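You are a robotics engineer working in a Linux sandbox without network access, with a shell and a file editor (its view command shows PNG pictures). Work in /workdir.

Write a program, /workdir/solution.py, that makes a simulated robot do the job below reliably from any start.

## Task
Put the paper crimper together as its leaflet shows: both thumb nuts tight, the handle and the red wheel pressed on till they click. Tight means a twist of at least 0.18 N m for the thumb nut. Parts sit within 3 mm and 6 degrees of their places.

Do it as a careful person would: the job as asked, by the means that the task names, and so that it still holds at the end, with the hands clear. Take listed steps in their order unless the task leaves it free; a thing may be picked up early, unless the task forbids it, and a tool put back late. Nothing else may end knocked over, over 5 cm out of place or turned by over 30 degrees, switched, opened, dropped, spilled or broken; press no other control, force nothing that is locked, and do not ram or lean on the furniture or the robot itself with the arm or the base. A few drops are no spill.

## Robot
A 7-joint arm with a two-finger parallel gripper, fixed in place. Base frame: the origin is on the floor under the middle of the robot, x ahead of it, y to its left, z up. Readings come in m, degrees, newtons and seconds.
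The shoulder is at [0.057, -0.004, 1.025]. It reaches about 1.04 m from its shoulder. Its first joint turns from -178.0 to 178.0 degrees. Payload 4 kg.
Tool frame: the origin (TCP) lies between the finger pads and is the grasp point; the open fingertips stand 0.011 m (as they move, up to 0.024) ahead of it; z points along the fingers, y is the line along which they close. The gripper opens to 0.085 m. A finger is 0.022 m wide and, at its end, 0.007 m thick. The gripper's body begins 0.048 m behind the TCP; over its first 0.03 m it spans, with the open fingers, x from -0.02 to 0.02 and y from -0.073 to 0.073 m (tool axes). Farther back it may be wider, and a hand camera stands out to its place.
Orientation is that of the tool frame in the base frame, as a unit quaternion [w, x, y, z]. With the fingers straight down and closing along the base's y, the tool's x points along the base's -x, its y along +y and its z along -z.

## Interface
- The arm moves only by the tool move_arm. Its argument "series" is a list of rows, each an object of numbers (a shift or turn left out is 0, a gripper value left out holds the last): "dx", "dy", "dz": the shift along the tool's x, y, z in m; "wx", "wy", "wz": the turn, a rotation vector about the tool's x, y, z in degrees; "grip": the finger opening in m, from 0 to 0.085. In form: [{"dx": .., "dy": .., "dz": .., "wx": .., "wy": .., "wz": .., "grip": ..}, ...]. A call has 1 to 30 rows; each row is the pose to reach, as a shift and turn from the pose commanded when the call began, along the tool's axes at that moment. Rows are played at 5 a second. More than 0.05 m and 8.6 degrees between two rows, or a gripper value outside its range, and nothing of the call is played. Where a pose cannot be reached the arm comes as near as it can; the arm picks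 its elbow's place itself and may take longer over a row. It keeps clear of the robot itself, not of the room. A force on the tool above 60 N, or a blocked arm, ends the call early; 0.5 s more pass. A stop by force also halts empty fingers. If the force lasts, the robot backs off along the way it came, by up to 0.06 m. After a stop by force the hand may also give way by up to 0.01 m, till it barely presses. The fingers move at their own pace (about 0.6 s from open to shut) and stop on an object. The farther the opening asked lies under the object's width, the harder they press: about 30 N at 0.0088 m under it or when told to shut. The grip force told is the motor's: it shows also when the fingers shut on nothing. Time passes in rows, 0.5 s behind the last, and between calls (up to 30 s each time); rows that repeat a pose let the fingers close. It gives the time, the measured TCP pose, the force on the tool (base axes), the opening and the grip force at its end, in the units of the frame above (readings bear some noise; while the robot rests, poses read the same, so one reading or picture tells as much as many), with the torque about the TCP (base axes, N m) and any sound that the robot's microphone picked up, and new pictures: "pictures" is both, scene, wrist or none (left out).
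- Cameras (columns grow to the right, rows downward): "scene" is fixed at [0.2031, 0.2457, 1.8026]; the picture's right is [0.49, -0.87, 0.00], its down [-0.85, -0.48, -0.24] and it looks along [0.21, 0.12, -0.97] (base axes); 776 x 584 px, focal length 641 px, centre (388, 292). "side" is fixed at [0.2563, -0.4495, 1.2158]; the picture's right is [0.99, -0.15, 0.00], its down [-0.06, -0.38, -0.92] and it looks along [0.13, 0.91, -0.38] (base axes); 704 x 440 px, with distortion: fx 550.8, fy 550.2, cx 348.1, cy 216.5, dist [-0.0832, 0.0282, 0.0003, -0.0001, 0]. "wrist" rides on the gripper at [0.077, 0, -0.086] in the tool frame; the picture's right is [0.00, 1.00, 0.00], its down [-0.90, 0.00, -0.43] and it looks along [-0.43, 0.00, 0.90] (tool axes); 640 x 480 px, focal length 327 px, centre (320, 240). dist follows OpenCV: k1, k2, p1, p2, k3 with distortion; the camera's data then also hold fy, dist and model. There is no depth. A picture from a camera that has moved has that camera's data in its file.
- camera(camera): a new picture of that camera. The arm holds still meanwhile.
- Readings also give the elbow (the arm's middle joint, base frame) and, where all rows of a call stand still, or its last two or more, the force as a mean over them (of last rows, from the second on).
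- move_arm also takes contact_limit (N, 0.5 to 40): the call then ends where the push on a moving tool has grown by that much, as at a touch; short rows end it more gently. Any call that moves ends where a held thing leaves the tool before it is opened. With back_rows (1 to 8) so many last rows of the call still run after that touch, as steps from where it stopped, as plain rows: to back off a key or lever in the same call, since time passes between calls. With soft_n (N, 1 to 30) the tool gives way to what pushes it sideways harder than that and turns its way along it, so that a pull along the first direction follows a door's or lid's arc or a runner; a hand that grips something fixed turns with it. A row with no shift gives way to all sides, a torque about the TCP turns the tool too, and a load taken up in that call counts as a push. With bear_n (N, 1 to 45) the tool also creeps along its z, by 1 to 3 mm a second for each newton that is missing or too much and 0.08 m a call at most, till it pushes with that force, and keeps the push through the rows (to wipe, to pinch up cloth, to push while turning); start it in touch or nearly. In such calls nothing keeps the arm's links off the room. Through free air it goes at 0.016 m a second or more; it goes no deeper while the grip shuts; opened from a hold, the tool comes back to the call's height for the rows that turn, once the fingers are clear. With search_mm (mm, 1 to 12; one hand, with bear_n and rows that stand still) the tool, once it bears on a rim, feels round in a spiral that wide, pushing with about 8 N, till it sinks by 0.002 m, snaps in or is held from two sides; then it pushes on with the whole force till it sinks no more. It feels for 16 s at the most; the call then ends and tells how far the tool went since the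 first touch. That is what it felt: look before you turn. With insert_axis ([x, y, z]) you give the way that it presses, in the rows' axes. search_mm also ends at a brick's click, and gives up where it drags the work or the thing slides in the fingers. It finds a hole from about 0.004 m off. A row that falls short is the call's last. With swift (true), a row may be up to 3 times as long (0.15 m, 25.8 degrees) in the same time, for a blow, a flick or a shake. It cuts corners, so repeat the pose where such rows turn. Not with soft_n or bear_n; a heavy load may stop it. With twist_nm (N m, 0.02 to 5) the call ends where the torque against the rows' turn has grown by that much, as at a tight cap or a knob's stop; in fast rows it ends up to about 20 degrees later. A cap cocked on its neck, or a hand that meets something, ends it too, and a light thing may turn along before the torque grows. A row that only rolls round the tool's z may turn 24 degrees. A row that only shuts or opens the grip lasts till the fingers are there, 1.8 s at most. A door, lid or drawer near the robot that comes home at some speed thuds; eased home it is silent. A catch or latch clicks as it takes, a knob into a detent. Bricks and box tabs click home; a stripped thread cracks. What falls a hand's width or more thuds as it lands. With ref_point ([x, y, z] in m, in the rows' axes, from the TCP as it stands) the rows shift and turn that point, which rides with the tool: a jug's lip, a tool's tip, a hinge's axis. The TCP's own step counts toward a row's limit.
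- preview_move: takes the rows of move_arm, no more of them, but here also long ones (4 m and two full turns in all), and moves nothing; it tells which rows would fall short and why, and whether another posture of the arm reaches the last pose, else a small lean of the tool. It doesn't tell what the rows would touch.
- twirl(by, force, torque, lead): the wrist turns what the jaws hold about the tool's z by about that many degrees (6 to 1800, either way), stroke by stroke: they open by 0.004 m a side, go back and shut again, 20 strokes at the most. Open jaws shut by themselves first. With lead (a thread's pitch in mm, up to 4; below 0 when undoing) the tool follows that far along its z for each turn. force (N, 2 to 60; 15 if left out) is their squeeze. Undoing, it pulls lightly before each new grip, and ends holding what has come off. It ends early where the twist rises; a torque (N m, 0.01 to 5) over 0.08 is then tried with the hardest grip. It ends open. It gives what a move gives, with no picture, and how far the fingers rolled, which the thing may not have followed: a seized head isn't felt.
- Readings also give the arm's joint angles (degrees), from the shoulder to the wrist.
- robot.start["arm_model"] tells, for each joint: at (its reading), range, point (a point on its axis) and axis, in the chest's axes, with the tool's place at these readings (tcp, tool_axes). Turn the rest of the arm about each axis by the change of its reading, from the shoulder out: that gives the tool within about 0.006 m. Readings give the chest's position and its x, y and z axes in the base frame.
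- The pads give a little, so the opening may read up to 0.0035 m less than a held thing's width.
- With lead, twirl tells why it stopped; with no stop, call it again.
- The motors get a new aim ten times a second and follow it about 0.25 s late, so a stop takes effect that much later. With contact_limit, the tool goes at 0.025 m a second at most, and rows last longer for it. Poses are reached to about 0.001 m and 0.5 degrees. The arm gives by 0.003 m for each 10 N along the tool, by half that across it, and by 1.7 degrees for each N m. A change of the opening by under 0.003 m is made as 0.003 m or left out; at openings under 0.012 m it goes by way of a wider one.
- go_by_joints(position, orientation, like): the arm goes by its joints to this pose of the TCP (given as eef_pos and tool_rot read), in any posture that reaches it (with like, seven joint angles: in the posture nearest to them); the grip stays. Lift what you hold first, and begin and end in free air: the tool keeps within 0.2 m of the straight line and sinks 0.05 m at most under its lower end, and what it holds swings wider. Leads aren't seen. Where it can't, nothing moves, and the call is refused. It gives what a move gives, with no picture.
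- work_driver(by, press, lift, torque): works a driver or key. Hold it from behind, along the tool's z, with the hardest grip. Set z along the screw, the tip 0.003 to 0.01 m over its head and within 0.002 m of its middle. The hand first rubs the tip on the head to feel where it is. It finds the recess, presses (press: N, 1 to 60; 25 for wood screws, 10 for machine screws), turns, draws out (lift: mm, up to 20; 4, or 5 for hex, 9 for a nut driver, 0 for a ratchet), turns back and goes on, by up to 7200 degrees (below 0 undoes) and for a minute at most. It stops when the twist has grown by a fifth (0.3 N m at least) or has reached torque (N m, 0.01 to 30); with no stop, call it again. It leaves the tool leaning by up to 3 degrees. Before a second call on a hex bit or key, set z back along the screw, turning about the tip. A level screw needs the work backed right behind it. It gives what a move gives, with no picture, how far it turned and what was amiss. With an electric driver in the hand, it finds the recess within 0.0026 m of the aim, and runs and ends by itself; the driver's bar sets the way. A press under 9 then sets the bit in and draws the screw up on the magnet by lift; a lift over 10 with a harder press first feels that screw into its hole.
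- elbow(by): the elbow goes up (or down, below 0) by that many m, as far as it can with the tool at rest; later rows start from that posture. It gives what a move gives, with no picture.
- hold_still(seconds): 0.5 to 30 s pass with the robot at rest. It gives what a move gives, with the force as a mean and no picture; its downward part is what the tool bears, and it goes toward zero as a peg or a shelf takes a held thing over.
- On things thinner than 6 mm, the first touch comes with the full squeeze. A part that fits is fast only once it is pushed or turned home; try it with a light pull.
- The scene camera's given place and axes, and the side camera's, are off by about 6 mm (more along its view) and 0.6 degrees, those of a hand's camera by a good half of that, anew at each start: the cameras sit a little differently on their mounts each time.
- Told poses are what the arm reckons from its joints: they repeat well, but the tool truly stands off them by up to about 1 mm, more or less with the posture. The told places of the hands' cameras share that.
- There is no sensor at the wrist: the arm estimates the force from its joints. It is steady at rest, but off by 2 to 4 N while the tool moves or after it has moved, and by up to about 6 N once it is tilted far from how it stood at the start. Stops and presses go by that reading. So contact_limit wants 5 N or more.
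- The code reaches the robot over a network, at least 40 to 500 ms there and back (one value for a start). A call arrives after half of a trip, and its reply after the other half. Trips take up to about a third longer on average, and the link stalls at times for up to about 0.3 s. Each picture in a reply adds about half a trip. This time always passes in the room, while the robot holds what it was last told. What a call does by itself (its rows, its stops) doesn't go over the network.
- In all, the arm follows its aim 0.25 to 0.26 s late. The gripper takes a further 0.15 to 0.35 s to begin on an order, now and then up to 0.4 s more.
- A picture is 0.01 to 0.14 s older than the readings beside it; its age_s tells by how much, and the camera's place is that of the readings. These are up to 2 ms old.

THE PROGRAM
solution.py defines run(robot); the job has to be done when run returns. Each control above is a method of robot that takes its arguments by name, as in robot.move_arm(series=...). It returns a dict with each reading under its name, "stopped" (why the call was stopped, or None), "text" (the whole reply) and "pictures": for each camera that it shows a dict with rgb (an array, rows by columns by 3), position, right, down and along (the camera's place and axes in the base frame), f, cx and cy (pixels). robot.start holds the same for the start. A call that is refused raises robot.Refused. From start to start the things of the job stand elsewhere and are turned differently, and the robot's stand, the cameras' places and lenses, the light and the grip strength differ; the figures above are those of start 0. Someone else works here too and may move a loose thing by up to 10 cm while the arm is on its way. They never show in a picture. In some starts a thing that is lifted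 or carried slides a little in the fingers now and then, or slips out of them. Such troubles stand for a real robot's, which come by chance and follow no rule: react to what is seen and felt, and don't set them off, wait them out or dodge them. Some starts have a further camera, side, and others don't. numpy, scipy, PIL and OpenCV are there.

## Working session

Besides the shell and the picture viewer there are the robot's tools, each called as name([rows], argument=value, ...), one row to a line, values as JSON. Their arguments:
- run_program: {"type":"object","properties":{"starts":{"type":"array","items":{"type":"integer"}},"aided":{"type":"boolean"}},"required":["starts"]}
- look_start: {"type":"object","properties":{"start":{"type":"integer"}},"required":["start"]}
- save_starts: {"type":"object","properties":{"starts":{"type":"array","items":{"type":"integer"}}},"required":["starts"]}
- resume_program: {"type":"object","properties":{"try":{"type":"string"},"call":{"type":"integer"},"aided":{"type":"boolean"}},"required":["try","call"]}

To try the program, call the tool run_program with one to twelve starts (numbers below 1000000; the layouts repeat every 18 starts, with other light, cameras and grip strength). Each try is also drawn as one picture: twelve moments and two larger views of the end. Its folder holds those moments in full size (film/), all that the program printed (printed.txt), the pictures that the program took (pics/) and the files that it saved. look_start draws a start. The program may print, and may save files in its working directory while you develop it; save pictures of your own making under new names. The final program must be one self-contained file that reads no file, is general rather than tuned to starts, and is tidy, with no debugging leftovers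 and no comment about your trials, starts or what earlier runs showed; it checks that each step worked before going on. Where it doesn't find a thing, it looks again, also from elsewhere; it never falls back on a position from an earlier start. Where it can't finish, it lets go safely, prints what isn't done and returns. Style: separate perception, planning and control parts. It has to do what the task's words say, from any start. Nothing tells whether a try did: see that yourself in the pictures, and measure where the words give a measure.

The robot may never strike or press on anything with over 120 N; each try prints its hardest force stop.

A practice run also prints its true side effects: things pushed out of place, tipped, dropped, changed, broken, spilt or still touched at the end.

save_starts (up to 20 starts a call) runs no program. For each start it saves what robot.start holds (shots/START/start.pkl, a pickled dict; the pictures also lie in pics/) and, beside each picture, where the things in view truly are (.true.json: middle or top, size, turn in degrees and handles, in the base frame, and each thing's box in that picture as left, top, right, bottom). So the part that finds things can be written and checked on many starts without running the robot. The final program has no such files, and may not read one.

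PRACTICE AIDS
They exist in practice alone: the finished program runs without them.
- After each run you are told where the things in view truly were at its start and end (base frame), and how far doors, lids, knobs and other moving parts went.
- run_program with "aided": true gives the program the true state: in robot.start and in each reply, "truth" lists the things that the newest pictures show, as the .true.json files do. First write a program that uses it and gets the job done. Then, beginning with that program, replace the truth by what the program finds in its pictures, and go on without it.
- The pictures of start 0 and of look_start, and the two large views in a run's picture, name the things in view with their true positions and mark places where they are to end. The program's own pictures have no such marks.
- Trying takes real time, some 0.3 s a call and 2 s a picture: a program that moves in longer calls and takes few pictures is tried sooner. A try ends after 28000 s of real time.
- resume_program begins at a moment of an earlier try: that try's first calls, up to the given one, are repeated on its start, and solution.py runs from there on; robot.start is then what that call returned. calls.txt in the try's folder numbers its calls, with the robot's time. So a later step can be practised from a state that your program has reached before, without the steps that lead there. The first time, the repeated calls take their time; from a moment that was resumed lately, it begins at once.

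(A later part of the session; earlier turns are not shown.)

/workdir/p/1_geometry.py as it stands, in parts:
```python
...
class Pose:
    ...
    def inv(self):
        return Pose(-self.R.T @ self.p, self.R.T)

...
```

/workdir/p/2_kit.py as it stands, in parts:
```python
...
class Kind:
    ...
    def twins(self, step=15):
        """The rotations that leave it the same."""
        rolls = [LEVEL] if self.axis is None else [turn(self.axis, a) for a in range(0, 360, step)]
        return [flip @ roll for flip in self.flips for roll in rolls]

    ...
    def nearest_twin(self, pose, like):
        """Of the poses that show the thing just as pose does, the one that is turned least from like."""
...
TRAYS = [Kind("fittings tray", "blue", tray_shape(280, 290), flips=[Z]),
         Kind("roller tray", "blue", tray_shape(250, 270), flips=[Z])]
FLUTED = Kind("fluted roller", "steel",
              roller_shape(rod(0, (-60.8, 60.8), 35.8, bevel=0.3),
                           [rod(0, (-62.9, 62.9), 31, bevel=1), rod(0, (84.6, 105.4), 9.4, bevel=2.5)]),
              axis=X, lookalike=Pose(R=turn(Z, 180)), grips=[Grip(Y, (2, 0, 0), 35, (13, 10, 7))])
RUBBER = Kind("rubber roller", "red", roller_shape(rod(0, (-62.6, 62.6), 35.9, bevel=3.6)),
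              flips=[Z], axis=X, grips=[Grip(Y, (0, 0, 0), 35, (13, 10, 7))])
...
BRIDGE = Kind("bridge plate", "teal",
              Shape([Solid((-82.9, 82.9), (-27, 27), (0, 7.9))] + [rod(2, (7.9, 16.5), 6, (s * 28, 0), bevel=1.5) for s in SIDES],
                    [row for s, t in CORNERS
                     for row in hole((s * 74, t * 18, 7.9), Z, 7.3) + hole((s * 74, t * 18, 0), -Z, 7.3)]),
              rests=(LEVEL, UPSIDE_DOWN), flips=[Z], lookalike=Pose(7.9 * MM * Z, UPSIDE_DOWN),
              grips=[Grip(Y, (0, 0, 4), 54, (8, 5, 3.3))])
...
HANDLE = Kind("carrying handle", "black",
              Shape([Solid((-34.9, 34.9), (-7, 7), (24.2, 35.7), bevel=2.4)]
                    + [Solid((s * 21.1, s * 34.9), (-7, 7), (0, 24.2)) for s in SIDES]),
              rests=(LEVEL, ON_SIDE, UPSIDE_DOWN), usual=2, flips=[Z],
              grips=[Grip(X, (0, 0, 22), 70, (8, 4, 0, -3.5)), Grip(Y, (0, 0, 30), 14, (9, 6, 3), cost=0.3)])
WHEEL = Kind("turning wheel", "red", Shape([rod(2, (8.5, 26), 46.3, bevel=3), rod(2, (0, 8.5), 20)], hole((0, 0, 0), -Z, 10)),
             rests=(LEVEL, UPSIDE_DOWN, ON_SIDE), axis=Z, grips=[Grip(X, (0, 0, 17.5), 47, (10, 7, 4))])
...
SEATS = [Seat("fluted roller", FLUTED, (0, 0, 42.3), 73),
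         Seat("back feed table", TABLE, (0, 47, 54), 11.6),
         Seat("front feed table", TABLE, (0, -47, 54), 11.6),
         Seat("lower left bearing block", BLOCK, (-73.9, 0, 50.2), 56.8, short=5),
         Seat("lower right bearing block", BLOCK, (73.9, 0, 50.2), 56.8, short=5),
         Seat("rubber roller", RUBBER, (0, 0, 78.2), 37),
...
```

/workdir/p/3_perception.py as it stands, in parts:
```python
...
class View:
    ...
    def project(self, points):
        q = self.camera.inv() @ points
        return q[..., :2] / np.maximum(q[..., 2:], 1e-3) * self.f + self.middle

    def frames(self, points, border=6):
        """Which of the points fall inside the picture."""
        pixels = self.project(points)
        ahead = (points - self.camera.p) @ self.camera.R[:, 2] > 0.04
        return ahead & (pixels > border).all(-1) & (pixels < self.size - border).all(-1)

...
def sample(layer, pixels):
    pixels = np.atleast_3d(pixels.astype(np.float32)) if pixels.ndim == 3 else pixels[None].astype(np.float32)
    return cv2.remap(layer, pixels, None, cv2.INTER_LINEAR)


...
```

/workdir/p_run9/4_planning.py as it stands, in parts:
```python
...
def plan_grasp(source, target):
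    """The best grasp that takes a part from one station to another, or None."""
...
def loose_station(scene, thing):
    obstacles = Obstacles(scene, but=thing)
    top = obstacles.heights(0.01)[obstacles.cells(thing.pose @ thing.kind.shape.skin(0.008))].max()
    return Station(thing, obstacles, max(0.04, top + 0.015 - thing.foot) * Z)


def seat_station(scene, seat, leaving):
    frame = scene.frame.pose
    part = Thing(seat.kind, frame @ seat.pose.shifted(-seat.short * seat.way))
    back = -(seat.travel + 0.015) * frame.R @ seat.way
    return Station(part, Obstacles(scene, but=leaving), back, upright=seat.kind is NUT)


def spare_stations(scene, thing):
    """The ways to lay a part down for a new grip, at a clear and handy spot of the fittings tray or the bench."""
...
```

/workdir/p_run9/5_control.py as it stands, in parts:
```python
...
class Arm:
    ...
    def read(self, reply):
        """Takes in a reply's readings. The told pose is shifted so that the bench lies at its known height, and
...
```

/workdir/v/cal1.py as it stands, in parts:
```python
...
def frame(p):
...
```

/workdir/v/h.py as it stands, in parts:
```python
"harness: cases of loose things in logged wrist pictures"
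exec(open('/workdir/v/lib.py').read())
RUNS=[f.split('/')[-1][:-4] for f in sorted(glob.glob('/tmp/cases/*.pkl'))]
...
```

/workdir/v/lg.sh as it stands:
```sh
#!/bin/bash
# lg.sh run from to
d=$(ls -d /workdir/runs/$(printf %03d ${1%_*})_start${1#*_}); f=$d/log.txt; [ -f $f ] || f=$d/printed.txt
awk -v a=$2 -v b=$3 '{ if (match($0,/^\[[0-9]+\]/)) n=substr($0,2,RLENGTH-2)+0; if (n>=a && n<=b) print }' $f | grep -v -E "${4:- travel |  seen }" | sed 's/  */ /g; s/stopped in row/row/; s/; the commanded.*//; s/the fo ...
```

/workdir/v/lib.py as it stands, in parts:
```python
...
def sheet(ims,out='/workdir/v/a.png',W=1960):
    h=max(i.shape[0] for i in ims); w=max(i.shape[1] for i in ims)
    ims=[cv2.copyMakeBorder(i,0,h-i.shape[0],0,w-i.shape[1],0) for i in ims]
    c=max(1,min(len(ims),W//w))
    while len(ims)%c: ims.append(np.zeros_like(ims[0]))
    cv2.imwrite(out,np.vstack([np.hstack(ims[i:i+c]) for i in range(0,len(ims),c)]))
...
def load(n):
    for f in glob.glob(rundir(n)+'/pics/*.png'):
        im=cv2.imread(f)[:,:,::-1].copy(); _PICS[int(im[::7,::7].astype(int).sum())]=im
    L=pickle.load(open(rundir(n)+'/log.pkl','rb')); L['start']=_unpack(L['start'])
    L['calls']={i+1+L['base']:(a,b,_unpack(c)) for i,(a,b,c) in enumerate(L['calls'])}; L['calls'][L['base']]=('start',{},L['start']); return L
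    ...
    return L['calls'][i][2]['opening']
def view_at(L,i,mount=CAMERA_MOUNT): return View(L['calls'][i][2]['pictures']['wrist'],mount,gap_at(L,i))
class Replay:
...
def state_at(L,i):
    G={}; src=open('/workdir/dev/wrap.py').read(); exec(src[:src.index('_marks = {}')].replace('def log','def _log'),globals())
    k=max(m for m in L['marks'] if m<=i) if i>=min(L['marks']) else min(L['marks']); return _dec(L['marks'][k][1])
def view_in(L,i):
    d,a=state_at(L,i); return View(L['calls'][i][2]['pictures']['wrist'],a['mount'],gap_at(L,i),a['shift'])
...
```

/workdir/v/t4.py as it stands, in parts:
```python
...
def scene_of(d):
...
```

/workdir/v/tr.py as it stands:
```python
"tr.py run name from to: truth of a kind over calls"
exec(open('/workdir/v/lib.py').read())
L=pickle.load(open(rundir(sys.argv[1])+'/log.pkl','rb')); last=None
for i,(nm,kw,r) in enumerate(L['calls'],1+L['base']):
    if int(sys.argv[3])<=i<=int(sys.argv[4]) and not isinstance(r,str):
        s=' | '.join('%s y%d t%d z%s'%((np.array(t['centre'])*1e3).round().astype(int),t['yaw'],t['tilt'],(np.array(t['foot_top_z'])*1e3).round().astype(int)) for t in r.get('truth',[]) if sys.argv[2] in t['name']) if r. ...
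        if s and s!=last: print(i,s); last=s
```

```bash
cd /workdir; v/lg.sh 9_13 74 82 | head -20; python3 v/tr.py 9_13 block 75 82 | cut -c1-260; echo; v/lg.sh 9_6 115 135 | head -40
```

```text
[74] ===== upper left bearing block held 249.2 [57.9, 32.9, 22.9, 113.8, -20.6, 37.3, -7.8]
[75] load bearing block [0.37 0.05 0.24] slide [-0.41 -0.33 0.54] [-0.43 2.71 -0.21] q [0.9 0.83 0.93]
[75] align [375.53 460.71 740.38] -44.9792 0.7049 [ 2.38 0.4 -15.33] 0.3738 [-0.6 -0.8 -0.7]
[76] load bearing block [0.37 0.05 0.24] slide [-0.32 -0.27 0.54] [-1. 3.06 -0.27] q [0.9 0.87 0.9 ]
[76] align [375.29 460.85 740.26] -44.8649 0.8169 [ 0.69 -0.36 0.48] 0.3311 [ 1.3 -1.3 0.2]
[77] enter 1.3143 [-0.6 -0.5 3.8]
[77] entered 1.4245 [-0.33 0.26 1.32]
[78] seated 0.7959 7.4773 [0.04 0.66 6.93]
[80] seated 0.8117 4.0636 [ 0.04 -0.41 3.44]
[80] seated 0.8115 7.5204 [ 0.16 -0.23 6.9 ]
upper left bearing block: it doesn't sit right
[80] SETBACK [306.06 513.16 955.19]
75 [406 293 750] y177 t0 z[740 760] | [321 512 878] y-45 t1 z[867 888] | [322 512 800] y-45 t0 z[790 810] | [427 408 800] y-45 t0 z[790 810]
76 [406 293 750] y177 t0 z[740 760] | [322 512 862] y-45 t1 z[852 873] | [322 512 800] y-45 t0 z[790 810] | [427 408 800] y-45 t0 z[790 810]
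78 [406 293 750] y177 t0 z[740 760] | [322 512 843] y-45 t2 z[832 854] | [322 512 800] y-45 t0 z[790 810] | [427 408 800] y-45 t0 z[790 810]

[115] load thumb nut [-0.24 0.03 0.06] slide [-0.11 -0.03 0.14] [ 0.22 -0.24 -0. ] q [0.88 0.96 0.95]
[115] align [269. 495.31 739.91] -45.1573 0.8389 [ 0.45 0.67 -14.47] 0.5233 [ 0.4 -1. -1.7]
[116] load thumb nut [-0.24 0.03 0.06] slide [-0.12 -0.03 0.16] [ 0.21 -0.2 -0. ] q [0.88 0.94 0.94]
[116] align [268.61 495.06 739.6 ] -45.1489 0.9064 [-0.9 0.29 -0.78] 0.2136 [-1.9 -0.1 -2. ]
[117] enter 1.1753 [-1.8 -0.3 2. ]
[117] entered 1.3008 [ 0.28 -0.09 1.18]
[118] twirl [332.68 454.27 893.43] 0.0391 920.0 [ 0.1 0.9 -2.4]
[119] STOP twirl the grip shut on nothing
[119] twirl [332.58 455.47 896.13] 0.0 296.0 [-2.4 0.1 -2.3]
right thumb nut: the nut isn't between the fingers
[119] SETBACK [332.58 455.47 896.13]
[125] stray [332.7 455.88 858. ] 0.0
[127] askew [333.06 454.73 865.24] -5.0033 [-0.01 -0.02 1. ] 0.782
[127] ===== right thumb nut 691.3 [68.3, 33.3, 10.9, 81.8, -6.9, 65.5, -57.5]
[127] grasp 0.0147 True lean 1.2126 0.0318 0.0263
[128] hover thumb nut [333.08 454.97 865.15] 0.6889 0.0005 1.5115
[130] down [-0.19 1.11 0.33] [-0.02 -0.09 0.27] 0.8448
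[130] both [0.49 0.5 1.07]
[131] closed 0.0267 43.2 [-1.1 0.7 -0.3]
[132] STOP move_arm row 4: touch
right thumb nut: it is caught on something
[133] SETBACK [332.82 454.93 926.48]
```

```bash
cd /workdir; for s in 2 4 10 7; do echo "-- $s"; grep -E "twirl|tight" runs/009_start$s/printed.txt | grep -v STOP | cut -c1-120; done
```

```text
-- 2
[115] twirl [379.67 499.03 887.66] 0.0408 900.0 [0.7 0.3 0.6]
[116] twirl [379.27 499.13 886.26] 0.0404 720.0 [ 0.3  0.2 -0.5]
[117] twirl [379.47 498.53 885.46] 0.0391 579.0 [ 0.8  0.6 -0.6]
[118] tight 0.082 0.739
[130] twirl [508.87 419.37 885.26] 0.0404 900.0 [ 0.7 -0.2 -0.9]
[131] twirl [509.27 419.87 883.26] 0.0391 900.0 [ 0.8  0.3 -1.4]
[132] twirl [509.27 419.57 881.36] 0.04 373.0 [ 0.  -0.3  0.2]
[133] tight 0.199 0.8109
-- 4
[117] twirl [344.66 534.91 886.77] 0.0402 900.0 [ 0.  -0.3  1.2]
[118] twirl [344.86 535.11 884.47] 0.0394 900.0 [0.6 0.6 1.6]
[119] twirl [345.06 534.91 883.27] 0.0394 363.0 [0.  0.2 1.1]
[120] tight 0.8447 0.8826
[132] twirl [475.17 455.85 884.8 ] 0.0398 890.0 [0.9 0.6 0.7]
[133] twirl [474.97 455.55 881.8 ] 0.0406 900.0 [0.1 0.7 0.6]
[134] twirl [475.07 455.55 879.7 ] 0.0402 399.0 [-1.  -0.2  0.6]
[135] tight 0.6093 0.8616
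-- 10
[181] twirl [309.27 500.53 887.41] 0.0407 910.0 [-1.7 -1.4  0.2]
[182] twirl [309.77 500.93 884.21] 0.0407 900.0 [ 0.7 -1.1  1. ]
[183] twirl [309.57 500.73 883.81] 0.0403 373.0 [-1.3 -1.9  0.5]
[184] tight 0.6054 0.8287
[195] twirl [439.78 421.26 887.81] 0.0399 910.0 [-1.6 -0.6  1.5]
[196] twirl [439.38 420.76 884.31] 0.0393 900.0 [-0.3 -2.4  2.5]
[197] twirl [439.38 420.76 883.11] 0.0393 373.0 [-3.2 -1.7 -0.3]
[198] tight 1.4968 0.8487
-- 7
[138] twirl [308.83 569.39 887.54] 0.0408 890.0 [-0.7  0.6  0. ]
[139] twirl [308.73 569.49 885.64] 0.0404 900.0 [-1.3 -0.1 -0.9]
[140] twirl [308.53 568.79 885.14] 0.0404 373.0 [-0.6 -0.2 -0.2]
[141] tight 0.1574 0.7773
[152] twirl [438.82 489.99 894.11] 0.0404 890.0 [0.7 0.4 0. ]
[153] twirl [438.62 489.99 891.51] 0.0404 900.0 [-0.8  0.2  0.5]
[154] twirl [438.32 489.69 890.01] 0.04 398.0 [-1.   0.8 -0.9]
[155] tight -0.1772 0.7574
```

```bash
cd /workdir; export OMP_NUM_THREADS=1; ONLY=handle python3 v/t4.py 0 1 2 3 4 5 6 7 8 9 10 11 12 13 14 15 16 17 | paste -sd' ' | sed 's/-- /\n/g; s/carrying handle *//g' | cut -c1-330; grep -h " align " runs/009_start{2,4,10,6,7,12,15}/printed.txt | sed 's/.*\] *-[0-9.]* \([0-9.]*\) \[.*/\1/' | sort -n | awk '{a[NR]=$1} END{print NR, a[1],a[2],a[3],a[5],a[10],a[20],a[int(NR/2)]}'
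```

```text
0 cost 0.0 w70 bite 8 gap 85 pick lean 0 q[74  0 52 26] place lean 0 q[ 63   0  69 -10] 0.1s 
1 cost 8.6 w70 bite 0 gap 85 pick lean60 q[ 55 -47  91 141] place lean30 q[112  33  14 134] 2.5s 
2 cost 0.0 w70 bite 8 gap 85 pick lean 0 q[68  0 56 30] place lean 0 q[65  0 68 -5] 0.1s 
3 >> cost 9.8 w70 bite 0 gap 85 pick lean30 q[59 -5 87 -8] place lean60 q[ 93 -63  69 156] 1.1s cost 0.1 w70 bite 8 gap 85 pick lean 0 q[95  0 41 74] place lean 0 q[104   0  49   0] 0.1s 
4 >> cost 9.8 w70 bite 0 gap 85 pick lean30 q[ 39 -20  91 -40] place lean60 q[ 93 -73  64 153] 1.2s cost 0.1 w70 bite 8 gap 85 pick lean 0 q[80  0 49 64] place lean 0 q[ 63   0  69 -10] 0.1s 
5 cost 0.1 w70 bite 8 gap 85 pick lean 0 q[107   0  33  37] place lean 0 q[101   0  51 -14] 0.1s 
6 cost 7.9 w70 bite 0 gap 85 pick lean60 q[ 74 -42  85 153] place lean30 q[113  49  20 105] 2.6s 
7 >> cost 14.8 w70 bite 0 gap 85 pick lean15 q[98 -8 22 19] place lean15 q[ 98  26  36 -99] 7.3s >> cost 9.7 w70 bite -0 gap 85 pick lean30 q[100  50  41  51] place lean60 q[  97   69   66 -157] 2.2s cost 0.1 w70 bite 8 gap 85 pick lean 0 q[ 92   0  42 112] place lean 0 q[ 60   0  71 -14] 0.1s 
8 >> cost 12.9 w70 bite 4 gap 85 pick lean 0 q[100   0  36  25] place lean 0 q[94  0 40 97] 1.5s cost 9.8 w70 bite -3 gap 85 pick lean45 q[ 76 -39  73 143] place lean45 q[119 114  25  39] 2.1s 
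9 >> cost 10.8 w70 bite 0 gap 85 pick lean60 q[ 82 -78  62 145] place lean30 q[108  64  31  55] 2.1s cost 1.1 w14 bite 9 gap 32 pick lean 0 q[  89    0   45 -141] place lean 0 q[47  0 79 85] 0.3s 
10 >> cost 9.1 w70 bite -0 gap 85 pick lean30 q[101  51  40  52] place lean60 q[ 52 -40  99 144] 1.5s cost 0.1 w70 bite 8 gap 85 pick lean 0 q[ 93   0  42 -71] place lean 0 q[ 76   0  63 -11] 0.1s 
11 NONE [0.67 0.2  0.75] 3.1s 
12 >> cost 9.6 w70 bite -0 gap 85 pick lean30 q[  73  -40   31 -107] place lean60 q[  86   74   64 -147] 1.1s cost 0.1 w70 bite 8 gap 85 pick lean 0 q[ 70   0  55 -63] place lean 0 q[49  0 76  0] 0.1s 
13 cost 0.1 w70 bite 8 gap 85 pick lean 0 q[87  0 45 35] place lean 0 q[ 76   0  63 -11] 0.1s 
14 NONE [0.61 0.22 0.75] 3.4s 
15 cost 0.0 w70 bite 8 gap 85 pick lean 0 q[98  0 39 28] place lean 0 q[71  0 65 -8] 0.1s 
16 cost 0.1 w70 bite 8 gap 85 pick lean 0 q[98  0 38 32] place lean 0 q[ 85   0  58 -17] 0.1s 
17 >> cost 11.1 w70 bite -0 gap 80 pick lean30 q[ 32 -11 100 -22] place lean60 q[  61   43   92 -145] 1.1s cost 0.1 w70 bite 8 gap 85 pick lean 0 q[93  0 41 78] place lean 0 q[90  0 56  0] 0.1s
154 0.0 0.0 0.0 0.0 0.0 0.6754 0.7999
```

```bash
cd /workdir; export OMP_NUM_THREADS=1; cat > v/t9.py <<'E'
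exec(open('/workdir/v/t4.py').read().split("if __name__")[0])
for d in map(int,sys.argv[1:]):
    sc=scene_of(d); th=[t for t in sc.loose if t.kind is HANDLE][0]; sc.seated=SEATS[:11]; sc.loose=[t for t in sc.loose if t.kind in (HANDLE,WHEEL)]
    seat=SEATS[11]; src,goal=loose_station(sc,th),seat_station(sc,seat,th)
    print(d,th.centre,th.pose.yaw,[ (t.kind.name,t.centre) for t in sc.loose+sc.trays])
    stops=spare_stations(sc,th); print(' spot',stops[0].twins[0].p)
    M=[[plan_grasp(a,b) for b in stops+[goal]] for a in [src]+stops]
    for i,r in enumerate(M): print('%2d'%(i-1),' '.join('%4.1f'%g.cost if g else '   .' for g in r))
E
python3 v/t9.py 11 14
```

```text
11 [0.67 0.2  0.75] 55.0 [('carrying handle', array([0.67, 0.2 , 0.75])), ('turning wheel', array([0.75, 0.24, 0.76])), ('fittings tray', array([0.65, 0.26, 0.75]))]
 spot [0.62 0.26 0.74]
-1    .    .    .    .  0.7  0.6  0.6  0.6  0.6  0.7  0.7  0.7  6.6    .    .    .    .
 0  0.1  0.1  0.1  0.1  6.7  6.6    .    .  7.3  6.6  8.3  8.9    .    .    .    .  0.1
 1  0.1  0.2  0.1  0.1    .    .    .    .    .    .    .    .    .    .    .    .  0.1
 2  0.1  0.1  0.1  0.0    .    .    .    .    .    .    .    .    .    .    .    .  0.0
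 3  0.1  0.1  0.0  0.0    .    .    .    .    .    .    .    .    .    .    .    .  0.0
 4  6.7    .    .    .  0.6  0.7  0.7  0.6  0.7  0.7  0.6  0.6  7.0    .    .    .    .
 5  6.6    .    .    .  0.7  0.7  0.6  0.6  0.6  0.7  0.7  0.6  6.6    .    .    .    .
 6    .    .    .    .  0.7  0.6  0.6  0.5  0.6  0.6  1.8  1.8  8.2    .    .    .    .
 7    .    .    .    .  0.6  0.6  0.5  0.5  0.6  0.6  1.8  2.0  8.7    .    .    .    .
 8  7.3    .    .    .  0.7  0.6  0.6  0.6  0.6  0.7  0.7  0.7  6.7    .    .    .    .
 9  6.6    .    .    .  0.7  0.7  0.6  0.6  0.7  0.7  0.6  0.6  6.5    .    .    .    .
10  8.3    .    .    .  0.6  0.7  1.8  1.8  0.7  0.6  0.6  0.6    .    .    .    .    .
11  8.9    .    .    .  0.6  0.6  1.8  2.0  0.7  0.6  0.6  0.5    .    .    .    .    .
12    .    .    .    .  7.0  6.6  8.2  8.7  6.7  6.5    .    .  0.1  0.1  0.1  0.1    .
13    .    .    .    .    .    .    .    .    .    .    .    .  0.1  0.2  0.1  0.1    .
14    .    .    .    .    .    .    .    .    .    .    .    .  0.1  0.1  0.1  0.1    .
15    .    .    .    .    .    .    .    .    .    .    .    .  0.1  0.1  0.1  0.0    .
14 [0.61 0.22 0.75] 89.00000000000001 [('carrying handle', array([0.61, 0.22, 0.75])), ('turning wheel', array([0.65, 0.28, 0.76])), ('fittings tray', array([0.56, 0.29, 0.75]))]
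 spot [0.52 0.29 0.74]
-1    .    .    .    .  0.7  0.7  0.6  0.6  0.7  0.7  1.6  1.9 10.4  9.5    .    .    .
 0  0.1  0.1  0.1  0.1  7.9  7.8    .  9.1  7.9  8.1 10.0    .    .    .    .    .  0.1
 1  0.1  0.2  0.1  0.1  6.5  6.3    .  7.7  6.4  6.6  8.5    .    .    .    .    .  0.1
 2  0.1  0.1  0.1  0.0    .    .    .    .    .    .    .    .    .    .    .    .  0.1
 3  0.1  0.1  0.0  0.0    .    .    .    .    .    .    .    .    .    .    .    .  0.0
 4  7.9  6.5    .    .  0.6  0.7  0.7  0.6  0.7  0.7  0.6  0.6  7.9  7.1    .    .    .
 5  7.8  6.3    .    .  0.7  0.7  0.6  0.6  0.6  0.7  0.7  0.6  7.8  7.0    .    .    .
 6    .    .    .    .  0.7  0.6  0.6  0.5  0.6  0.6  1.5  1.5  9.9  9.1    .    .    .
 7  9.1  7.7    .    .  0.6  0.6  0.5  0.5  0.6  0.6  1.5  3.9    .    .    .    .    .
 8  7.9  6.4    .    .  0.7  0.6  0.6  0.6  0.6  0.7  0.7  0.7  7.9  7.1    .    .    .
 9  7.9  6.5    .    .  0.7  0.7  0.6  0.6  0.7  0.7  0.6  0.6  7.8  7.0    .    .    .
10 10.0  8.5    .    .  0.6  0.7  1.5  1.5  0.7  0.6  0.6  0.6    .    .    .    .    .
11    .    .    .    .  0.6  0.6  1.5  3.9  0.7  0.6  0.6  0.5  8.5  7.7    .    .    .
12    .    .    .    .  7.9  7.8  9.9    .  7.9  7.8    .  8.5  0.1  0.1  0.1  0.1    .
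13    .    .    .    .  7.1  7.0  9.1    .  7.1  7.0    .  7.7  0.1  0.2  0.1  0.1    .
14    .    .    .    .    .    .    .    .    .    .    .    .  0.1  0.1  0.1  0.1    .
15    .    .    .    .    .    .    .    .    .    .    .    .  0.1  0.1  0.1  0.0    .
```

```bash
cd /workdir; export OMP_NUM_THREADS=1; v/lg.sh 9_8 33 75 " travel |seen (feed|bear|thumb|carr|turn|bri)" | head -40;  python3 v/tr.py 9_8 roller 5 75 | cut -c1-200 | tail -12; grep -h " align " runs/009_start{2,4,10,6,7,12,15}/printed.txt | sed 's/.*\] *-[0-9.]* \([0-9.]*\) \[.*/\1/' | sort -n | sed -n 10,22p | paste -sd' '
```

```text
[33] STOP move_arm row 8: the force on the tool passed its limit at 60 N (the readings are from after the stop); the c
fluted roller: the arm stopped short (row 8: the force on the tool passed its limit at 60 N (the readings are from after the stop)
[33] SETBACK [237.61 591.06 950.8 ]
[35] STOP move_arm row 7: touch
[41] frame [304.78 529.81 741.7 ] -44.1909 mount [ -3.99 -4.24 3.23 -5.64 -8.77 -10.35] 0.8882
[43] seen roller tray [ 54.94 702.68 746.32] 135 [ 0. -0. 1.] 0.61
[43] seen fittings tray [494.33 279.91 746.87] 139 [-0. -0. 1.] 0.58
[43] seen fluted roller [102.27 688.62 761.82] -52 [-0. -0. 1.] 0.8
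[43] seen rubber roller [117.88 775.72 761.81] 135 [-0. -0. 1.] 0.77
[45] stray [ 95.14 700.79 747. ] 126.0
[47] askew [103.51 687.41 761.53] -52.423 [-0.03 -0.35 0.93] 0.5461
[47] ===== fluted roller 202.0 [75.6, 54.6, -4.5, 49.2, -10.6, 71.2, 71.9]
[47] grasp 2.0827 True lean 9.4265 15.0 0.035
[48] hover fluted roller [103.84 686.63 761.14] 0.5927 0.0012 2.7141
[50] down [-0.5 -0.02 0.08] [-0.75 -0.36 0.58] 0.6204
[50] both [-0.47 -0.2 0.02]
[51] closed 0.0405 28.8 [-2.4 1.5 4.3]
fluted roller: the grip missed it
[52] SETBACK [ 96.27 691.9 774.18]
[56] seen fittings tray [493.3 280.15 746.8 ] 139 [-0. 0. 1.] 0.56
[56] seen roller tray [ 59.11 703.62 747.41] 135 [0. 0. 1.] 0.54
[56] seen rubber roller [120.88 775.82 761.83] 134 [ 0. -0. 1.] 0.88
[56] seen fluted roller [106.42 690.85 761.74] -52 [0. 0. 1.] 0.57
[58] stray [104.83 692.02 747. ] 312.0
[60] askew [105.76 688.57 766.56] -50.4799 [ 0. -0.89 0.46] 0.4908
[60] stray [ 86.58 710.42 747. ] 132.0
[62] askew [106.43 690.76 760.75] -50.5826 [0.02 0.13 0.99] 0.5857
[62] ===== fluted roller 288.6 [76.5, 56.3, -4.5, 45.6, -10.7, 72.9, 72.0]
[62] grasp 2.0994 True lean 7.3703 14.9589 0.035
[63] hover fluted roller [106.01 690.08 762.69] 0.5223 0.0024 2.1968
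[65] down [-0.29 0.93 0.12] [-1.07 -0.09 0.03] 0.5299
[65] both [-1.02 -0.08 0.16]
[66] closed 0.0399 28.7 [-3.2 -1. 4.1]
fluted roller: the grip missed it
[67] SETBACK [ 99.57 696.61 776.71]
[71] seen fittings tray [495.73 277.85 745.99] 139 [0. 0. 1.] 0.56
[71] seen roller tray [ 61.71 706.5 747.59] 135 [0. 0. 1.] 0.55
[71] seen rubber roller [123.41 778.88 762.03] 135 [ 0. -0. 1.] 0.91
[71] seen fluted roller [109.03 693.86 761.76] -51 [0. 0. 1.] 0.59
[73] stray [108.11 693.9 747. ] 312.0
37 [103 688 762] y37 t90 z[739 784] | [119 774 762] y-167 t90 z[744 779]
39 [103 688 762] y37 t90 z[739 784] | [119 774 762] y-167 t90 z[744 779] | [ 56 702 751] y-46 t0 z[740 763]
43 [103 688 762] y37 t90 z[739 784] | [119 774 762] y-167 t90 z[744 779]
44 [103 688 762] y37 t90 z[739 784] | [119 774 762] y-167 t90 z[744 779] | [ 56 702 751] y-46 t0 z[740 763]
51 [105 691 762] y39 t90 z[739 785] | [121 776 762] y179 t90 z[744 779] | [ 58 704 751] y-46 t0 z[740 763]
54 [105 691 762] y39 t90 z[739 785] | [121 776 762] y-168 t90 z[744 779] | [ 58 704 751] y-46 t0 z[740 763]
56 [105 691 762] y39 t90 z[739 785] | [121 776 762] y-168 t90 z[744 779]
57 [105 691 762] y39 t90 z[739 785] | [121 776 762] y-168 t90 z[744 779] | [ 58 704 751] y-46 t0 z[740 763]
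66 [107 694 762] y40 t90 z[738 785] | [123 779 762] y176 t90 z[744 779] | [ 60 708 751] y-46 t0 z[740 763]
69 [107 694 762] y40 t90 z[739 785] | [123 779 762] y-167 t90 z[744 779] | [ 60 708 751] y-46 t0 z[740 763]
71 [107 694 762] y40 t90 z[739 785] | [123 779 762] y-167 t90 z[744 779]
72 [107 694 762] y40 t90 z[739 785] | [123 779 762] y-167 t90 z[744 779] | [ 60 708 751] y-46 t0 z[740 763]
0.0 0.0 0.4979 0.5069 0.5794 0.6178 0.6474 0.6546 0.6576 0.6695 0.6754 0.6844 0.6845
```

```bash
cd /workdir; export OMP_NUM_THREADS=1; cat > v/t10.py <<'E'
exec(open('/workdir/v/lib.py').read())
ims=[]
for n in sys.argv[1:]:
    L=load(n); sc=state_at(L,min(L['marks']))[0]['scene']; tr=[t for t in sc.trays if t.kind is TRAYS[1]][0]
    best=[]
    for i,c in L['calls'].items():
        if not isinstance(c[2],str) and 'wrist' in (c[2].get('pictures') or {}) and i>3:
            v=view_in(L,i)
            if v.frames(tr.pose@tr.kind.shape.corners).mean()>.7: best.append((i,v))
    i,v=best[-1]; s=np.arange(-150,150,.5)*1e-3
    f=sc.frame.pose; R=tr.kind.nearest_twin(tr.pose,f)
    P=R@np.dstack([*np.meshgrid(s,-s),np.full((len(s),)*2,.006)])
    im=np.clip(sample(v.image,v.project(P))*1.3,0,255).astype(np.uint8)[:,:,::-1].copy(); cv2.putText(im,'%s %d'%(n,i),(5,20),0,.6,(0,255,255)); ims.append(im)
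    print(n,(f.inv()@R).p*1e3,[(t.kind.name,(R.inv()@t.centre*1e3).round()) for t in sc.loose if t.kind in(FLUTED,RUBBER,BRIDGE)])
sheet(ims)
E
python3 v/t10.py 9_7 9_15 9_8
```

```text
9_7 [-293.97  -57.57    0.11] [('bridge plate', array([  1., -71.,  20.])), ('fluted roller', array([ 1., 24., 22.])), ('rubber roller', array([-9., 96., 21.]))]
9_15 [-280.63  -28.19    0.33] [('rubber roller', array([-10.,  94.,  22.])), ('bridge plate', array([ 18., -67.,  20.])), ('fluted roller', array([ 0., 24., 21.]))]
9_8 [-277.54  -56.52    0.52] [('rubber roller', array([-10.,  95.,  21.])), ('bridge plate', array([  0., -71.,  20.])), ('fluted roller', array([ 0., 24., 21.]))]
```

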